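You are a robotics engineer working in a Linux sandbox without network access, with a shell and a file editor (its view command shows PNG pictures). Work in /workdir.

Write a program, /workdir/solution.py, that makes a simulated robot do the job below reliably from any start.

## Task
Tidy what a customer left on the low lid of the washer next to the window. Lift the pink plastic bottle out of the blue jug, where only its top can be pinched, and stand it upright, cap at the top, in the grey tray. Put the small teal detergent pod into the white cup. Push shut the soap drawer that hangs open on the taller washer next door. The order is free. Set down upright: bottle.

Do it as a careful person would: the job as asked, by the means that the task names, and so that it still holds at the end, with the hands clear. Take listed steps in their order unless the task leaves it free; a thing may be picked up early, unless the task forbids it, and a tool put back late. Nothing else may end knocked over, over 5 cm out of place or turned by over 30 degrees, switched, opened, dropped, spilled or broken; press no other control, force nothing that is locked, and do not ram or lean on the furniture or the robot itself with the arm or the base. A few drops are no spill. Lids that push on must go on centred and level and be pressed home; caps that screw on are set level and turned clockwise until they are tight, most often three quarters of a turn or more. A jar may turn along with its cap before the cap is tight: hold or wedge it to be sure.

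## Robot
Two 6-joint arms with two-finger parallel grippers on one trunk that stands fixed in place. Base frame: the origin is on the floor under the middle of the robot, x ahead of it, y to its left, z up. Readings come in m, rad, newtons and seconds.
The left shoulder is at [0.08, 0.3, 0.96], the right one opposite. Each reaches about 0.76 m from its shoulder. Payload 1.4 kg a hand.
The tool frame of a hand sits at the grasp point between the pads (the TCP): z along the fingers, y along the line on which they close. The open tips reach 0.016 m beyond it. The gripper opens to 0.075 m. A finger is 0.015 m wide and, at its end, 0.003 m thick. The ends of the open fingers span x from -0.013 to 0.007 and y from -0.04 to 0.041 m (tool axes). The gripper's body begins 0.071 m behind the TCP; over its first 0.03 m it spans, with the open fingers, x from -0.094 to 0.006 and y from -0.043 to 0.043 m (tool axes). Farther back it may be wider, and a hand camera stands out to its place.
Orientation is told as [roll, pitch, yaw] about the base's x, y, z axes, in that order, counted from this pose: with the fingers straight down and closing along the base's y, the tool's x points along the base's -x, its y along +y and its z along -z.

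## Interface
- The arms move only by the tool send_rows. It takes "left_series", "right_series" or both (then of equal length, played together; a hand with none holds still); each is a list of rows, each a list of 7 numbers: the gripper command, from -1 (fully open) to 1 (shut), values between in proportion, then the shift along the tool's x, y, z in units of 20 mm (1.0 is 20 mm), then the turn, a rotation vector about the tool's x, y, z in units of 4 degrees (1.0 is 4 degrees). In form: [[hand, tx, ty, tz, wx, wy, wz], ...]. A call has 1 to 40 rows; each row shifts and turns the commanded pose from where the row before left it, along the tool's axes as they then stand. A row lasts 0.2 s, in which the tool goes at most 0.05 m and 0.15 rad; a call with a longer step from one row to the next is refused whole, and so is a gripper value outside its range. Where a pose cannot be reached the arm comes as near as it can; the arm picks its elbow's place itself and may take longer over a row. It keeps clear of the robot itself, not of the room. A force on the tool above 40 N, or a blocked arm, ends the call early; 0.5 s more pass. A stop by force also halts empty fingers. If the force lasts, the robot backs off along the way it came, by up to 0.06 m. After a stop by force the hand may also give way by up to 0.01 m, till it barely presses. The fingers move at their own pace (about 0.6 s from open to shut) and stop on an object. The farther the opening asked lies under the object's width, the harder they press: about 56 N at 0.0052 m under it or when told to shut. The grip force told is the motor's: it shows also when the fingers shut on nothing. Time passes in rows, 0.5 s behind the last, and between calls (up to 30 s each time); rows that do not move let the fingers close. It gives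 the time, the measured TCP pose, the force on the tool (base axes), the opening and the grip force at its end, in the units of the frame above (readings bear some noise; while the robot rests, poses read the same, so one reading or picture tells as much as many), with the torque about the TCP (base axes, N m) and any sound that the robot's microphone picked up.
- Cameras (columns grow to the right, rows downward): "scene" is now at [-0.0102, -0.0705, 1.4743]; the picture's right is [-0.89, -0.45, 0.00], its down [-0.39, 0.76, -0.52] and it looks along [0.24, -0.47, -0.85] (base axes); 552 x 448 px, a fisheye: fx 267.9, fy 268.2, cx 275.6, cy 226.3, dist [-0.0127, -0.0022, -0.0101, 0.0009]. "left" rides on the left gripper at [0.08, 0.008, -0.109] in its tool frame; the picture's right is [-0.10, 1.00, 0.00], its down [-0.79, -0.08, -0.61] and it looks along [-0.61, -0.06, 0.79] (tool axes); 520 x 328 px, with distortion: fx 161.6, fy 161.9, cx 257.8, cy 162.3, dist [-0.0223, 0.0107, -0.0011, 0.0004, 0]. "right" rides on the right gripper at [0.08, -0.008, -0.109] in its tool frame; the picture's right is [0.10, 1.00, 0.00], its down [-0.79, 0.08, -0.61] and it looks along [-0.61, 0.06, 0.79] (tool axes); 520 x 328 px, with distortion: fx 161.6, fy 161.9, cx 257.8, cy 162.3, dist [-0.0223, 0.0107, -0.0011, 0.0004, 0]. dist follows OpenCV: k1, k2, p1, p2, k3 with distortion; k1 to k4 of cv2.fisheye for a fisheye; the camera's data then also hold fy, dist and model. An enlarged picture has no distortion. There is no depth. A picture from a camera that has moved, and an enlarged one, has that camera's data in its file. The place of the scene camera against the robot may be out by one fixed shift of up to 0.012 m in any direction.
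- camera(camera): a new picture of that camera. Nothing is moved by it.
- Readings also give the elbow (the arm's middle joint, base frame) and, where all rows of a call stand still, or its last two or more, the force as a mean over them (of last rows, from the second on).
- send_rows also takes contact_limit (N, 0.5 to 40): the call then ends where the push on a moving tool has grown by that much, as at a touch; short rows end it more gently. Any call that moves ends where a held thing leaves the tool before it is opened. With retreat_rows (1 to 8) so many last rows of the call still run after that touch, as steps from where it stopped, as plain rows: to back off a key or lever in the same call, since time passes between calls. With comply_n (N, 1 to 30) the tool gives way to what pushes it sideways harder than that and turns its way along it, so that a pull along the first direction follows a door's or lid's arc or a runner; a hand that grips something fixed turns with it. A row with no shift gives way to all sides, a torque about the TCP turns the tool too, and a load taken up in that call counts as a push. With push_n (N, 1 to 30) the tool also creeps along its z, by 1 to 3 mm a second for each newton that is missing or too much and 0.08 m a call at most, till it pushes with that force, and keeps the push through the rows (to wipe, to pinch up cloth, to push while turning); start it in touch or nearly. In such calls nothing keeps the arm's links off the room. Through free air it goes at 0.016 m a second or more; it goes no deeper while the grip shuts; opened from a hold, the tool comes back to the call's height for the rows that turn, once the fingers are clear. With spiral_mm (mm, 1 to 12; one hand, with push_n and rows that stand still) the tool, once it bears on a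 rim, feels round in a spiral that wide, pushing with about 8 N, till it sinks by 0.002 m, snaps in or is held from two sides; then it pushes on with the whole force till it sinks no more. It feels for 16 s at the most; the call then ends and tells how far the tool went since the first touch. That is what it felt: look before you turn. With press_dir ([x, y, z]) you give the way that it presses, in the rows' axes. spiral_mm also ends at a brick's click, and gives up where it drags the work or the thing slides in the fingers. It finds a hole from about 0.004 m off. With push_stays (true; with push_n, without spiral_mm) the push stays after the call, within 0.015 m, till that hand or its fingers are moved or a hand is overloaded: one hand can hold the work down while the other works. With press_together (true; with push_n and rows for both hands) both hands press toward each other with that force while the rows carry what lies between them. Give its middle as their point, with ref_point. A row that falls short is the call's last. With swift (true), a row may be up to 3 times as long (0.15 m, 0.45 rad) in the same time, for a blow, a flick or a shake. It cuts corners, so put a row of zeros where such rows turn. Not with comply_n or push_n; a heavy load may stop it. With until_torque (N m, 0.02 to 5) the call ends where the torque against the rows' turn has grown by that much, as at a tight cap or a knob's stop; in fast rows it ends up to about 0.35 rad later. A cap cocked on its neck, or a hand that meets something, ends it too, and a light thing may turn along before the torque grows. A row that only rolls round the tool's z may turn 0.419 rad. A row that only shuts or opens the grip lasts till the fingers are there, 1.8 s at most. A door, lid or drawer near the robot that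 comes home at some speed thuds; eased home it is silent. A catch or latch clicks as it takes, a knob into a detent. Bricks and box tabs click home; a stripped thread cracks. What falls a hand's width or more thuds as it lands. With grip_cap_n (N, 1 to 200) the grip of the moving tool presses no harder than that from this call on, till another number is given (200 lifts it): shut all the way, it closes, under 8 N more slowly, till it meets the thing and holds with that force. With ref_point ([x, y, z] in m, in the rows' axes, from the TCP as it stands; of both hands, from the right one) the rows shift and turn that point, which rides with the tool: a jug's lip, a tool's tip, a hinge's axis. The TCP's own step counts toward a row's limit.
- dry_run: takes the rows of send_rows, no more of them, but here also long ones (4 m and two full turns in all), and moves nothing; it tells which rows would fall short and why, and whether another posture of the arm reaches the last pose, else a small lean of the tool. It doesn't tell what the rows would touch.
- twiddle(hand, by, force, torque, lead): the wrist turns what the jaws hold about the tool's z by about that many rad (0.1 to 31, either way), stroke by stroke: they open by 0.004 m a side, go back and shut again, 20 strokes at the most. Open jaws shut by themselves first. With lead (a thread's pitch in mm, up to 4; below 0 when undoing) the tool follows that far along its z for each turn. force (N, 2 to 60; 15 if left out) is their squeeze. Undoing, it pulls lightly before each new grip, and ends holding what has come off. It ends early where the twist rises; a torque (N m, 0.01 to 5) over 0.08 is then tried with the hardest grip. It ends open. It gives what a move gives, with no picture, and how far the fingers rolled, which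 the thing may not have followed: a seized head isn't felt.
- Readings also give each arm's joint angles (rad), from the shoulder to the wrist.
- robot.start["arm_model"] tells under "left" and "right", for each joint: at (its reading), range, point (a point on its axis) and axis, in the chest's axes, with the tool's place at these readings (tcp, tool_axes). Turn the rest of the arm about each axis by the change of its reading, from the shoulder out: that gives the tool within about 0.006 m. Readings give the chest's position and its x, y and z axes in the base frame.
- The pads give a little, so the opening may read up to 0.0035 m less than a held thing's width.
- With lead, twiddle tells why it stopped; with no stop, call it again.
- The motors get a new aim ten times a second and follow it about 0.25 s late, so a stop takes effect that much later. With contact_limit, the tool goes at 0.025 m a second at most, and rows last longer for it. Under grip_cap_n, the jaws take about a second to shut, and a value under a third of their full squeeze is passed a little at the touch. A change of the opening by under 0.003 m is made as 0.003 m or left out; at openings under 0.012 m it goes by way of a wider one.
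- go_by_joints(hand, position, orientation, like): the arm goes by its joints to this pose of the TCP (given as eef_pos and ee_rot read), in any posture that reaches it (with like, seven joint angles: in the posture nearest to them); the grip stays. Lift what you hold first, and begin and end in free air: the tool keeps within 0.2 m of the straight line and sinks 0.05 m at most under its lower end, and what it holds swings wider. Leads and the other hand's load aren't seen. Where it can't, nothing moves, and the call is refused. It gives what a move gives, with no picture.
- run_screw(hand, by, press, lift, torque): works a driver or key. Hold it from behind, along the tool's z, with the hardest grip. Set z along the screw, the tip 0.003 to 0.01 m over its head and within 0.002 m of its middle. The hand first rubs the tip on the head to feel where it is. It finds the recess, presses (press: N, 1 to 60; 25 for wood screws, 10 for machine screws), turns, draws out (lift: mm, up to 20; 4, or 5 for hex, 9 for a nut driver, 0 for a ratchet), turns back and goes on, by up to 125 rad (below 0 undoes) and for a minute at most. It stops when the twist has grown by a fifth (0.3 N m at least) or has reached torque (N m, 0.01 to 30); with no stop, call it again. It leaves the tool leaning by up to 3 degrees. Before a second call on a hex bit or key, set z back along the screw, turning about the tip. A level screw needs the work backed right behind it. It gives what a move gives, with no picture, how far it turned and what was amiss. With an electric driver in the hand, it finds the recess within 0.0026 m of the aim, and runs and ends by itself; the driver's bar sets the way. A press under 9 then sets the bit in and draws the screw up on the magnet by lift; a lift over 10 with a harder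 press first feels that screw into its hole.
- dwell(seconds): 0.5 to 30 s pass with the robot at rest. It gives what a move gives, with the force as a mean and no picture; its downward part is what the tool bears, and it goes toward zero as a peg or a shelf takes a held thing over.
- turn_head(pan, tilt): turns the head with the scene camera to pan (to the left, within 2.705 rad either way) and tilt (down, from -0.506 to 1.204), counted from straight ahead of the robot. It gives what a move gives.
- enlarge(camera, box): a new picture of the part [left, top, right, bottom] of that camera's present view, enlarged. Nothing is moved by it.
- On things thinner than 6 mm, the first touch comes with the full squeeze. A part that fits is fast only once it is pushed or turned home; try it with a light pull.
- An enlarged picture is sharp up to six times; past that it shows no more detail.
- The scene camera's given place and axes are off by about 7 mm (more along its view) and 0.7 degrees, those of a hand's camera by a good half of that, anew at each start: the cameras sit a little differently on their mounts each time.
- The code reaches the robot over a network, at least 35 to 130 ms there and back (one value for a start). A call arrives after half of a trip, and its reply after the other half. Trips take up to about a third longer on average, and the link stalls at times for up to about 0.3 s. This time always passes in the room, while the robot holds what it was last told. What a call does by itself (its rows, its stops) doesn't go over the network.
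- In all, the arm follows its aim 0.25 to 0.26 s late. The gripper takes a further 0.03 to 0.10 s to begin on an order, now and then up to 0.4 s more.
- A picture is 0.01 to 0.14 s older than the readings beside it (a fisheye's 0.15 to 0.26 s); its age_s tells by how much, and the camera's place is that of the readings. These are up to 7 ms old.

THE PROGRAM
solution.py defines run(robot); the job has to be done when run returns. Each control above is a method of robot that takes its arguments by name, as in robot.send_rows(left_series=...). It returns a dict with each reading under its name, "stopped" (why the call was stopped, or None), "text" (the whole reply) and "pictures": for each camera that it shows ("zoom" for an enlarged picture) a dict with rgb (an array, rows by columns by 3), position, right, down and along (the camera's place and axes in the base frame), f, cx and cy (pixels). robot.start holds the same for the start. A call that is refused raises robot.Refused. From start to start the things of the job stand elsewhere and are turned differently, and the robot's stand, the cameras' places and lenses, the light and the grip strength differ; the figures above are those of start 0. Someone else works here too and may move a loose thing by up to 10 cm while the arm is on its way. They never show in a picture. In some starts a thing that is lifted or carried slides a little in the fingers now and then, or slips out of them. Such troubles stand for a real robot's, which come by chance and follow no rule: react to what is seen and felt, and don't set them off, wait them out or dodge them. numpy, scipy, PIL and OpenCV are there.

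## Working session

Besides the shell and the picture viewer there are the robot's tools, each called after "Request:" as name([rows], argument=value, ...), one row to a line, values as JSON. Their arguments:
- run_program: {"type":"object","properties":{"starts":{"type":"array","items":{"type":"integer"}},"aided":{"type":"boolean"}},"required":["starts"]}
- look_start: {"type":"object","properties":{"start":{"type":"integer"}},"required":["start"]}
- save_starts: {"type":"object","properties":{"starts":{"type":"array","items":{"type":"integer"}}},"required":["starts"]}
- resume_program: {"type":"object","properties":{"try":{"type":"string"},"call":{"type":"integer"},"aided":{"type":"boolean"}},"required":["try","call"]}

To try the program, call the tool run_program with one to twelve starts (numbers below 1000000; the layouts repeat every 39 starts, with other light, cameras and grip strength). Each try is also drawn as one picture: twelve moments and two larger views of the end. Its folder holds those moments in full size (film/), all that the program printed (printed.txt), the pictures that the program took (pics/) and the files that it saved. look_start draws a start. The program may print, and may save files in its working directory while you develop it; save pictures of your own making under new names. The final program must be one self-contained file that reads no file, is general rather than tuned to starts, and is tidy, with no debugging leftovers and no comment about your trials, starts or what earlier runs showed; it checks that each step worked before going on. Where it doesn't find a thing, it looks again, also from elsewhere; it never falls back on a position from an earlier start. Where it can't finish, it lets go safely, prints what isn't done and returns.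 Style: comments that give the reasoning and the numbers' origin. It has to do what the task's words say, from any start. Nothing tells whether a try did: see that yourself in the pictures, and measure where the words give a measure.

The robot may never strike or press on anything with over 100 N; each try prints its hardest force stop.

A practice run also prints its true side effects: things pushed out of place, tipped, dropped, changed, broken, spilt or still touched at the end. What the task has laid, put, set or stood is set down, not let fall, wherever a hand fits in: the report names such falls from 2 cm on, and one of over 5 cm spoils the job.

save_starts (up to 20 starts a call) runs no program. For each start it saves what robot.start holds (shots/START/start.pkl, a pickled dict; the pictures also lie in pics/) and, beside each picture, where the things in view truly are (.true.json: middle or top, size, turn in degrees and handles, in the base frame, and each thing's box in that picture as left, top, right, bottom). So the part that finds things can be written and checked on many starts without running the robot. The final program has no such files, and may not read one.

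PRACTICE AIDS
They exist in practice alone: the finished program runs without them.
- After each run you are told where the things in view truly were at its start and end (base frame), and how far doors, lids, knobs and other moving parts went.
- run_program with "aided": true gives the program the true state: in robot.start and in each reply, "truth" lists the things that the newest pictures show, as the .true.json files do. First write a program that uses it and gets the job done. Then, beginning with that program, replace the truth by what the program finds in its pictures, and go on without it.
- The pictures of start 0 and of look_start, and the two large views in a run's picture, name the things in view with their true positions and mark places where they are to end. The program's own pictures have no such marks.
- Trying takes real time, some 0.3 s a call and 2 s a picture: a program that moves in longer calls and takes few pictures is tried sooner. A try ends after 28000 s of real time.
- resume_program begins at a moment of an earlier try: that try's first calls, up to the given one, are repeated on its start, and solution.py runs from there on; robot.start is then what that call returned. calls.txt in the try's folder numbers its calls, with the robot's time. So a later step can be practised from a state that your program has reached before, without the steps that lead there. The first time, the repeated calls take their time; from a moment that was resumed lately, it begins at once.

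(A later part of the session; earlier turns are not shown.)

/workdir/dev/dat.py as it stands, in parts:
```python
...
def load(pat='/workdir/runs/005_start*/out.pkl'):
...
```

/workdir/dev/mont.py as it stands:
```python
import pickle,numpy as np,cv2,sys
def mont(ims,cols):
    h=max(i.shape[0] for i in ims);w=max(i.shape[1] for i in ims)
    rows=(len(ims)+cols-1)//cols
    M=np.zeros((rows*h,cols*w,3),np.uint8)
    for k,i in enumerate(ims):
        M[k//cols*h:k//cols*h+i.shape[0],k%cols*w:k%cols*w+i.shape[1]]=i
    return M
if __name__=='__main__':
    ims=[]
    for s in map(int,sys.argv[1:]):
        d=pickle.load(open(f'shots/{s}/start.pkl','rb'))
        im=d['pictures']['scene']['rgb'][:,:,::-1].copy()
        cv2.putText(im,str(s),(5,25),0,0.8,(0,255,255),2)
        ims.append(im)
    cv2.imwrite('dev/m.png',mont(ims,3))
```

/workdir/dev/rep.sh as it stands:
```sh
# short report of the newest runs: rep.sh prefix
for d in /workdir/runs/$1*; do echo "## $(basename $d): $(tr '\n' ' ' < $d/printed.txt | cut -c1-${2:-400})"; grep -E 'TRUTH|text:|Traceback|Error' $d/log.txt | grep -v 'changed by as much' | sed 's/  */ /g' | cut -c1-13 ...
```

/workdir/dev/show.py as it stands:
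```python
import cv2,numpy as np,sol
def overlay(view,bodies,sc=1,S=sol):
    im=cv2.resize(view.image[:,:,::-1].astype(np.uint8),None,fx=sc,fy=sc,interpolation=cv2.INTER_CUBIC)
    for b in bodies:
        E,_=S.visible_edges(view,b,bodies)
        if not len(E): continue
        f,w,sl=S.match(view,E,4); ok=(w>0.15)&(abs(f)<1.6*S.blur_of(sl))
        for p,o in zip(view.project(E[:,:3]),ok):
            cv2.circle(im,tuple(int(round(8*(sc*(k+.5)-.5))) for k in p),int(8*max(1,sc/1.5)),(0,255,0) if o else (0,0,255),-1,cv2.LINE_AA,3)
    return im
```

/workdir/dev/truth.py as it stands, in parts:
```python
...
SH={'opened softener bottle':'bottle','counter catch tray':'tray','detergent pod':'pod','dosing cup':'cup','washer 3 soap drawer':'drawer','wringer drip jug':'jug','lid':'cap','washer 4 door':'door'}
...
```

```bash
cd /workdir/dev; bash rep.sh 013; grep -h 'through_mouth pod' ../runs/013*/log.txt; cat > v3.py <<'E'
import pickle,sys,glob,numpy as np
from truth import SH,frame
for d in sorted(glob.glob('../runs/01[1-3]*')):
    C=pickle.load(open(d+'/calls.pkl','rb'))['calls']; last=None
    for i,(n,k,r) in enumerate(C):
        for t in r.get('truth') or []:
            if SH.get(t['name'])=='pod': last=(i,t)
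    print(d[8:],last[0],len(C),{k:v for k,v in last[1].items() if k not in('name','box','camera')})
E
python v3.py; grep -n -B16 -A6 '== look_down' ../runs/013_start16/log.txt | cut -c1-170
```

```text
## 013_start0: Looking again: not found: cup. All done. 
 62 119.5 text: stopped in row 1 (right hand): the held thing left the tool; the commanded pose is now the measured one
111 181.1 TRUTH jug [-5. 6. 0.] 0
## 013_start11: Looking again: the left arm has no way to the pod. All done. 
112 160.0 text: stopped in row 1 (right hand): the held thing left the tool; the commanded pose is now the measured one
## 013_start16: All done. 
 70 118.3 text: stopped in row 1 (right hand): the held thing left the tool; the commanded pose is now the measured one
101 144.5 TRUTH cup [-9. 7. 0.] 0
134 198.4 TRUTH jug [-5. 3. 0.] 0
137 201.5 TRUTH jug [ 5. -2. 0.] 0
## 013_start2: All done. 
 94 127.9 TRUTH cup [-5. 2. 0.] 0
 93  160.6    through_mouth pod 0.75 slant 52
155  203.5    through_mouth pod 0.25 slant 19
107  154.3    through_mouth pod 0.05 slant 16
120  178.8    through_mouth pod 0.00 slant 47
123  188.4    through_mouth pod nan slant 47
124  188.4    through_mouth pod nan slant 54
127  192.3    through_mouth pod nan slant 55
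131  195.6    through_mouth pod nan slant 57
142  208.3    through_mouth pod nan slant 47
143  208.3    through_mouth pod nan slant 37
145  215.6    through_mouth pod 0.00 slant 47
146  215.6    through_mouth pod nan slant 62
149  219.4    through_mouth pod 0.00 slant 47
150  219.4    through_mouth pod nan slant 68
153  222.8    through_mouth pod 0.00 slant 47
154  222.8    through_mouth pod nan slant 69
161  242.1    through_mouth pod nan slant 47
163  249.2    through_mouth pod 0.11 slant 17
100  139.8    through_mouth pod 0.26 slant 10
011_start25 169 170 {'centre': [0.687, -0.287, 0.927], 'corners': [[0.706, -0.299, 0.916], [0.706, -0.276, 0.93], [0.67, -0.273, 0.938], [0.67, -0.3, 0.911]], 'top_z': 0.946}
012_start0 153 154 {'centre': [0.25, -0.677, 0.916], 'corners': [[0.278, -0.682, 0.915], [0.249, -0.649, 0.914], [0.222, -0.672, 0.916], [0.253, -0.705, 0.915]], 'top_z': 0.927}
012_start11 145 146 {'centre': [0.712, -0.337, 0.93], 'corners': [[0.732, -0.338, 0.916], [0.726, -0.321, 0.936], [0.692, -0.337, 0.939], [0.698, -0.352, 0.917]], 'top_z': 0.953}
012_start18 197 198 {'centre': [0.727, -0.329, 0.929], 'corners': [[0.743, -0.315, 0.943], [0.72, -0.307, 0.915], [0.712, -0.345, 0.911], [0.738, -0.347, 0.938]], 'top_z': 0.951}
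012_start33 155 156 {'centre': [0.65, -0.228, 0.931], 'corners': [[0.66, -0.207, 0.916], [0.641, -0.21, 0.95], [0.639, -0.246, 0.943], [0.661, -0.245, 0.919]], 'top_z': 0.952}
012_start4 146 147 {'centre': [0.581, -0.313, 0.927], 'corners': [[0.603, -0.316, 0.945], [0.589, -0.293, 0.921], [0.559, -0.31, 0.91], [0.569, -0.333, 0.933]], 'top_z': 0.947}
012_start8 139 140 {'centre': [0.575, -0.396, 0.934], 'corners': [[0.593, -0.385, 0.933], [0.578, -0.377, 0.931], [0.559, -0.414, 0.935], [0.566, -0.416, 0.934]], 'top_z': 0.961}
013_start0 181 182 {'centre': [0.189, -0.813, 0.991], 'corners': [[0.211, -0.831, 0.994], [0.2, -0.791, 0.979], [0.164, -0.8, 0.991], [0.178, -0.834, 1.005]], 'top_z': 1.008}
013_start11 157 158 {'centre': [0.716, -0.336, 0.93], 'corners': [[0.727, -0.317, 0.945], [0.704, -0.317, 0.912], [0.705, -0.356, 0.916], [0.728, -0.355, 0.947]], 'top_z': 0.95}
013_start16 163 164 {'centre': [0.292, -0.656, 0.93], 'corners': [[0.315, -0.652, 0.916], [0.301, -0.636, 0.947], [0.271, -0.656, 0.949], [0.285, -0.676, 0.919]], 'top_z': 0.95}
013_start2 152 153 {'centre': [0.6, -0.392, 0.929], 'corners': [[0.619, -0.383, 0.921], [0.591, -0.372, 0.947], [0.582, -0.407, 0.942], [0.609, -0.412, 0.917]], 'top_z': 0.949}
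1-  1    2.8   glide left n1 at [-0.562  0.459  1.011] p40 b1.97 err [0.8 1.4 0.7] lead [-1 -1 -1] F [1. 1. 1.] gap 0.0751 0.0
2-  2    6.8   glide right n1 at [-0.162 -0.288  1.009] p40 b1.97 err [ 0.2  0.9 -0.6] lead [ 0 -1  1] F [ 1. -0.  2.] gap 0.0751 0.0
3-  3    7.6   travel left n1 at [-0.56   0.457  1.011] p40 b1.97 err [0.9 1.  1.1] lead [-1 -1 -1] F [1. 2. 2.] gap 0.0751 0.0
4-  4    8.8   travel right n1 at [-0.144 -0.249  1.011] p40 b1.97 err [ 0.8 -0.5  0.7] lead [-1  1 -1] F [ 2. -2.  2.] gap 0.0751 0.1
5-  6   10.4    search_drawer ('open 100.2', (1.0, np.float32(0.6477036)))
6-  8   12.2    search jug ok 0.70 [ 0.122 -0.042  0.905]
7-  8   12.2    search tray ok 0.89 [0.11  0.208 0.905]
8-  8   12.2    through_mouth jug 0.00 slant 48
9-  8   12.2    search_bottle  ok None
10-  8   12.2    search cup NONE 0.14 [ 0.098 -0.297  0.905]
11-  8   12.2    search pod ok 0.96 [ 0.171 -0.159  0.905]
12-  8   12.2 #0 head draw 90/62 open 100; jug 82/96 e[1 1 0]; tray 100/87 e[-2  3  0]; bott 27/81 e[0 1 0]; pod 100/91 e[3 1 0]; wash 57/89
13:  8   12.2 == look_down
14-  9   15.9   grip right n1 at [-0.143 -0.249  1.011] p40 b1.97 err  lead [-1  0 -1] F [ 1. -2.  1.] gap 0.0751 0.1
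15- 10   18.5   travel right n1 at [-0.12  -0.07   1.058] p43 b1.75 err [-0.5 -0.2 -2.1] lead [0 0 2] F [-1. -1. -3.] gap 0.0751 0.0
16- 11   18.5 lens right [ 0.0008  0.0008 -0.0007]
17- 12   18.5 look right (0.015, 0.05) 0.83 d [ 3.6 -0.1  8.9] [ 0.8 -2.7 -0.4] off [ 0.  -0.7 -0.3 -2.7 -0.9 -0.4] [-3  0  0]
18- 12   18.5 #2 right draw 100/76 open 100; jug 65/95 e[1 1 0]; tray 92/85 e[-2  3  0]; bott 26/64 e[0 1 0]; pod 100/52 e[3 1 0]; wash 77/89
19- 13   24.4   travel right n1 at [ 0.153 -0.209  1.157] p62 b1.22 err [-2.8  1.4 -0.2] lead [ 3 -1  0] F [-6.  0. -2.] gap 0.0751 0.1
20- 14   24.4 look right (0.008, 0.025) 0.69 d [ 2.4  2.7 -5.4] [-0.2 -0.7  0.2] off [ 0.7  0.1 -0.5 -2.3 -0.8  0. ] [-3 -3 -1]
21- 14   24.4 #3 right jug 12/71 e[1 1 0]; bott 7/100 e[0 1 0]; pod 100/89 e[3 1 0]; wash 46/64
22- 14   24.4    search cup NONE 0.18 [ 0.046 -0.296  0.905]
23- 15   24.4    search cup NONE 0.10 [0.045 0.223 0.909]
24- 15   24.4 #4 head draw 90/64 open 100; jug 83/96 e[1 1 0]; tray 100/85 e[-2  3  0]; bott 27/83 e[0 1 0]; pod 100/92 e[3 1 0]; wash 53/90
25: 15   24.4 == look_down
26- 17   31.7   travel right n2 at [0.09  0.049 1.124] p54 b1.21 err [ 0.1  0.7 -0.5] lead [ 2  0 -7] F [-0.  0.  2.] gap 0.0751 0.1
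27- 18   31.7 look right (0.008, 0.025) 0.60 d [0. 0. 0.] [0. 0. 0.] off [ 0.7  0.1 -0.5 -2.3 -0.8  0. ] [-3 -3 -1]
28- 18   31.7 #5 right draw 16/7 open 100; jug 60/94 e[1 1 0]; tray 77/67 e[-2  3  0]; bott 43/46 e[0 1 0]; wash 63/54
29- 19   31.7    search cup NONE 0.25 [ 0.153 -0.32   0.905]
30- 19   31.7 #6 head draw 90/62 open 100; jug 10/100 e[1 1 0]; tray 100/87 e[-2  3  0]; wash 32/82
31: 19   31.7 == look_down
32- 21   37.2   travel right n2 at [0.131 0.244 1.135] p63 b0.41 err [-1.2 -0.1  2.5] lead [ 1  3 -9] F [ 0. -0.  1.] gap 0.0751 0.0
33- 22   37.2 look right (0.008, 0.025) 0.46 d [0. 0. 0.] [0. 0. 0.] off [ 0.7  0.1 -0.5 -2.3 -0.8  0. ] [-3 -3 -1]
34- 22   37.2 #7 right draw 6/39 open 100; tray 68/81 e[-2  3  0]; wash 54/12
35- 23   37.2    through_mouth jug 0.00 slant 48
36- 23   37.2    search_bottle  ok None
37- 23   37.2    search cup ok 0.80 [ 0.046 -0.296  0.905]
--
91- 83  131.8    search_bottle  ok None
92- 83  131.8    search cup NONE 0.34 [ 0.045 -0.295  0.905]
93- 83  131.8 #20 head draw 100/68 open -1; jug 83/94 e[1 1 0]; tray 100/90 e[-2  3  0]; bott 27/74 e[0 1 0]; cup 36/64 e[4 1 0]; wash 57/90
94- 84  131.8 look right (0.008, 0.025, 'cup') 0.93 d [ 0.3 -1.3 -1. ] [-0.3  0.   0.1] off [ 1.1  0.2 -0.5 -2.4 -1.1  0. ] [-2 -5 -1] load [ 6.7  1.3 16.5] [-56.7   0.5]
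95- 84  131.8 #21 right jug 50/85 e[1 1 0]; bott 15/94 e[0 1 0]; cup 100/90 e[3 1 0]; wash 23/100
96- 91  138.4   glide right n7 at [ 0.04  -0.294  1.024] p35 b1.18 err [ 0.7 -0.1 -2.2] lead [0 2 7] F [ 0. -1. -2.] gap 0.0275 2.4
97- 92  138.4 look right (0.003, 0.01, 'cup') 0.93 d [-0.7 -1.5 -0.3] [ 0.1 -0.   0.2] off [ 1.   0.2 -0.5 -2.5 -1.2  0.2] [-3 -6 -1] load [ 6.7  1.3 16.5] [-56.7   0.5]
98- 92  138.4 #22 right jug 47/89 e[1 1 0]; bott 9/82 e[0 1 0]; cup 81/91 e[4 1 0]; wash 23/97
99- 96  141.9   glide right n4 at [ 0.041 -0.294  1.014] p35 b1.22 err [-0.5  0.5 -0.4] lead [3 0 1] F [-2.  1. -2.] gap 0.0275 2.9
100- 97  141.9 look right (0.003, 0.01, 'cup') 0.92 d [ 0.1 -0.2 -0.4] [-0.1 -0.1  0. ] off [ 1.   0.2 -0.5 -2.6 -1.1  0.2] [-3 -6 -2] load [ 6.7  1.3 16.5] [-56.7   0.5]
101- 97  141.9 #23 right jug 47/91 e[1 1 0]; bott 8/89 e[0 1 0]; cup 76/88 e[4 1 0]; wash 22/97
102-100  144.5   glide right n3 at [ 0.043 -0.294  1.009] p35 b1.22 err [ 0.5  0.  -0.9] lead [ 0  1 -4] F [-3.  0. -1.] gap 0.0275 2.2
103-101  144.5    TRUTH cup [-9.  7.  0.] 0
104-101  145.5   grip right n1 at [ 0.043 -0.294  1.009] p35 b1.22 err  lead [ 0  1 -4] F [-3.  0. -0.] gap 0.0635 0.0
105-103  147.7   glide right n2 at [ 0.04  -0.294  1.024] p35 b1.16 err [ 0.6 -0.4 -2.4] lead [0 0 6] F [-1.  1. -3.] gap 0.0635 0.0
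106-104  149.2   glide right n1 at [ 0.032 -0.291  1.056] p35 b1.06 err [-0.2  0.8 -0.4] lead [-1  0  7] F [ 3. -1. -0.] gap 0.0635 0.0
107:104  149.2 == look_down
108-106  154.3   travel right n2 at [ 0.045 -0.247  1.121] p37 b0.93 err [0.5 0.2 0.3] lead [-2  1  6] F [ 2.  0. -0.] gap 0.0635 0.0
109-107  154.3 look right (0.008, 0.025) 0.67 d [5.9 0.7 1.9] [-0.7  0.2 -0.3] off [ 0.7  0.6  0.7 -1.8 -0.9 -0.3] [ 0 -4  9]
110-107  154.3 #24 right draw 95/64 open -1; jug 33/100 e[1 1 0]; tray 8/100 e[-2  3  0]; bott 17/61 e[0 1 0]; cup 100/32 e[15  2  0]; wash 79/66
111-107  154.3    search pod NONE 0.17 [ 0.034 -0.295  0.905]
112-107  154.3    through_mouth pod 0.05 slant 16
113-108  160.6   travel right n1 at [-0.144 -0.253  1.02 ] p40 b1.97 err [-0.1 -0.6  1.6] lead [ 0  1 -2] F [2. 1. 4.] gap 0.0635 0.0
114-109  160.6    through_mouth jug 0.00 slant 48
115-109  160.6    search_bottle  ok None
116-109  160.6    search cup NONE 0.15 [ 0.231 -0.097  0.905]
117-109  160.6    search pod NONE 0.15 [0.051 0.123 0.909]
118-109  160.6 #25 head draw 100/69 open -1; jug 83/96 e[1 1 0]; tray 100/90 e[-2  3  0]; bott 27/74 e[0 1 0]; wash 57/90
119:109  160.6 == look_down
120-111  166.4   travel right n2 at [ 0.125 -0.209  1.154] p46 b0.65 err [2.2 0.4 1.4] lead [ 1  2 -2] F [-10.  -0. -10.] gap 0.0635 0.1
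121-112  166.4 look right (0.008, 0.025) 0.77 d [-11.   -1.4   3.1] [0.4 0.7 0.6] off [ 0.8  0.4  0.2 -2.  -1.7  0.4] [-8 -3  8]
122-112  166.4 #26 right draw 80/51 open -1; jug 62/94 e[1 1 0]; tray 39/89 e[-2  3  0]; wash 89/78
123-112  166.4    search cup NONE 0.24 [0.013 0.169 0.905]
124-112  166.4    search pod NONE 0.12 [0.065 0.11  0.909]
125-113  166.4    through_mouth jug 0.00 slant 48
126-113  166.4    search_bottle  ok None
127-113  166.4    search cup NONE 0.16 [ 0.025 -0.035  0.905]
128-113  166.4    search pod NONE 0.15 [0.049 0.122 0.909]
129-113  166.4 #27 head draw 100/67 open -1; jug 83/94 e[1 1 0]; tray 100/91 e[-2  3  0]; bott 27/75 e[0 1 0]; wash 55/89
130:113  166.4 == look_down
131-115  173.9   travel right n2 at [0.086 0.048 1.133] p54 b1.21 err [-0.   0.2 -0.4] lead [ 2  1 -4] F [-3. -2. -2.] gap 0.0635 0.0
132-116  173.9 look right (0.008, 0.025) 0.63 d [ 1.8  1.2 -0.5] [ 0.5 -0.  -0.2] off [ 0.7  0.3  0.2 -2.4 -1.5  0.1] [-7 -3  5]
133-116  173.9 #28 right draw 42/23 open -1; jug 62/81 e[1 1 0]; tray 72/61 e[-2  3  0]; bott 43/59 e[0 1 0]; wash 59/60
134-116  173.9    search cup NONE 0.17 [ 0.105 -0.045  0.909]
135-116  173.9    search pod NONE 0.13 [0.064 0.114 0.909]
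136-117  173.9    search cup NONE 0.09 [0.073 0.011 0.905]
137-117  173.9    search pod NONE 0.15 [0.149 0.027 0.905]
138-117  173.9 #29 head draw 100/68 open -1; jug 12/100 e[1 1 0]; tray 100/90 e[-2  3  0]; wash 32/81
139:117  173.9 == look_down
140-118  178.8   travel right n1 at [0.105 0.216 1.158] p62 b0.67 err [-1.  -3.4  1.7] lead [ 1  3 -2] F [-5. -4. -4.] gap 0.0635 0.0
141-119  178.8 look right (0.008, 0.025) 0.43 d [0. 0. 0.] [0. 0. 0.] off [ 0.7  0.3  0.2 -2.4 -1.5  0.1] [-7 -3  5]
142-119  178.8 #30 right tray 93/76 e[-2  3  0]; wash 51/20
143-120  178.8    search cup ok 0.77 [ 0.035 -0.296  0.905]
144-120  178.8    search pod NONE 0.19 [-0.    -0.304  0.905]
145-120  178.8    through_mouth pod 0.00 slant 47
--
203-153  222.8    through_mouth pod 0.00 slant 47
204-153  222.8 #42 head draw 100/67 open -1; tray 44/69 e[-2  3  0]; cup 81/67 e[ 3  1 -1]; bott 23/74 e[ 1  0 -6]; wash 32/79
205-154  222.8 look right (0.003, 0.01, 'tray') 0.65 d [-0.7  1.4  5.8] [0.  0.9 1.1] off [ 1.   0.9 -0.4 -2.5 -1.7  0. ] [-7 -9  3] load [-6.   0.4 -4.1] [-16.3  -0.1]
206-154  222.8 #43 right wash 41/65
207-154  222.8    through_mouth pod nan slant 69
208-156  230.6 look right (0.003, 0.01) 0.59 d [0. 0. 0.] [0. 0. 0.] off [ 1.   0.9 -0.4 -2.5 -1.7  0. ] [-7 -9  3] load [-6.   0.4 -4.1] [-16.3  -0.1]
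209-156  230.6 #44 right tray 8/47 e[-2  3  0]; wash 43/52
210-157  232.3   grip right n1 at [0.097 0.204 1.087] p74 b1.06 err  lead [ 0 -1  0] F [2. 3. 0.] gap 0.0596 0.1
211-158  234.3   glide right n1 at [0.075 0.186 1.099] p74 b1.18 err [ 1.7  2.1 -1.6] lead [-2 -3  2] F [5. 3. 2.] gap 0.0596 0.2
212-159  236.4   glide right n1 at [0.029 0.149 1.118] p74 b1.41 err [-0.2  0.   0.8] lead [-2 -3  0] F [5. 3. 3.] gap 0.0596 0.0
213-160  242.1   travel right n1 at [-0.15  -0.258  1.016] p41 b1.97 err [ 2.  -1.1  3.1] lead [-2  1 -3] F [2. 1. 2.] gap 0.0596 0.1
214-161  242.1    search tray ok 0.71 [0.113 0.205 0.905]
215-161  242.1    search cup NONE 0.32 [ 0.034 -0.296  0.905]
216-161  242.1    search pod NONE 0.16 [0.049 0.122 0.909]
217-161  242.1    through_mouth pod nan slant 47
218-161  242.1 #45 head draw 100/69 open -1; jug 100/93 e[2 0 0]; tray 77/78 e[-2  3  0]; cup 45/58 e[ 3  1 -1]; bott 82/87 e[ 0 -1  0]; wash 58/90
219:161  242.1 == look_down
220-162  249.2   travel right n1 at [ 0.038 -0.251  1.126] p37 b0.95 err [-2.  -1.6  1.3] lead [ 2  2 -1] F [ 2. -0.  2.] gap 0.0596 0.1
221-163  249.2 look right (0.008, 0.025) 0.71 d [0.  3.2 0.1] [-0.2 -0.4  0.2] off [ 0.9  0.9 -0.3 -2.4 -1.2  0.1] [-7 -6  4]
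222-163  249.2 #46 right draw 100/51 open -1; jug 52/97 e[2 0 0]; tray 8/77 e[-2  3  0]; cup 100/93 e[ 3  1 -1]; wash 84/66
223-163  249.2    search pod NONE 0.10 [ 0.02  -0.27   0.905]
224-163  249.2    through_mouth pod 0.11 slant 17
225-164  255.3   travel right n1 at [-0.152 -0.256  1.016] p40 b1.96 err [-0.8 -1.3  2.7] lead [ 1  1 -3] F [2. 1. 2.] gap 0.0596 0.1
```

```bash
cd /workdir/dev; python snap.py 2 1.4 013_start16:3,7,24,44,46,23
```

```text
(no output)
```

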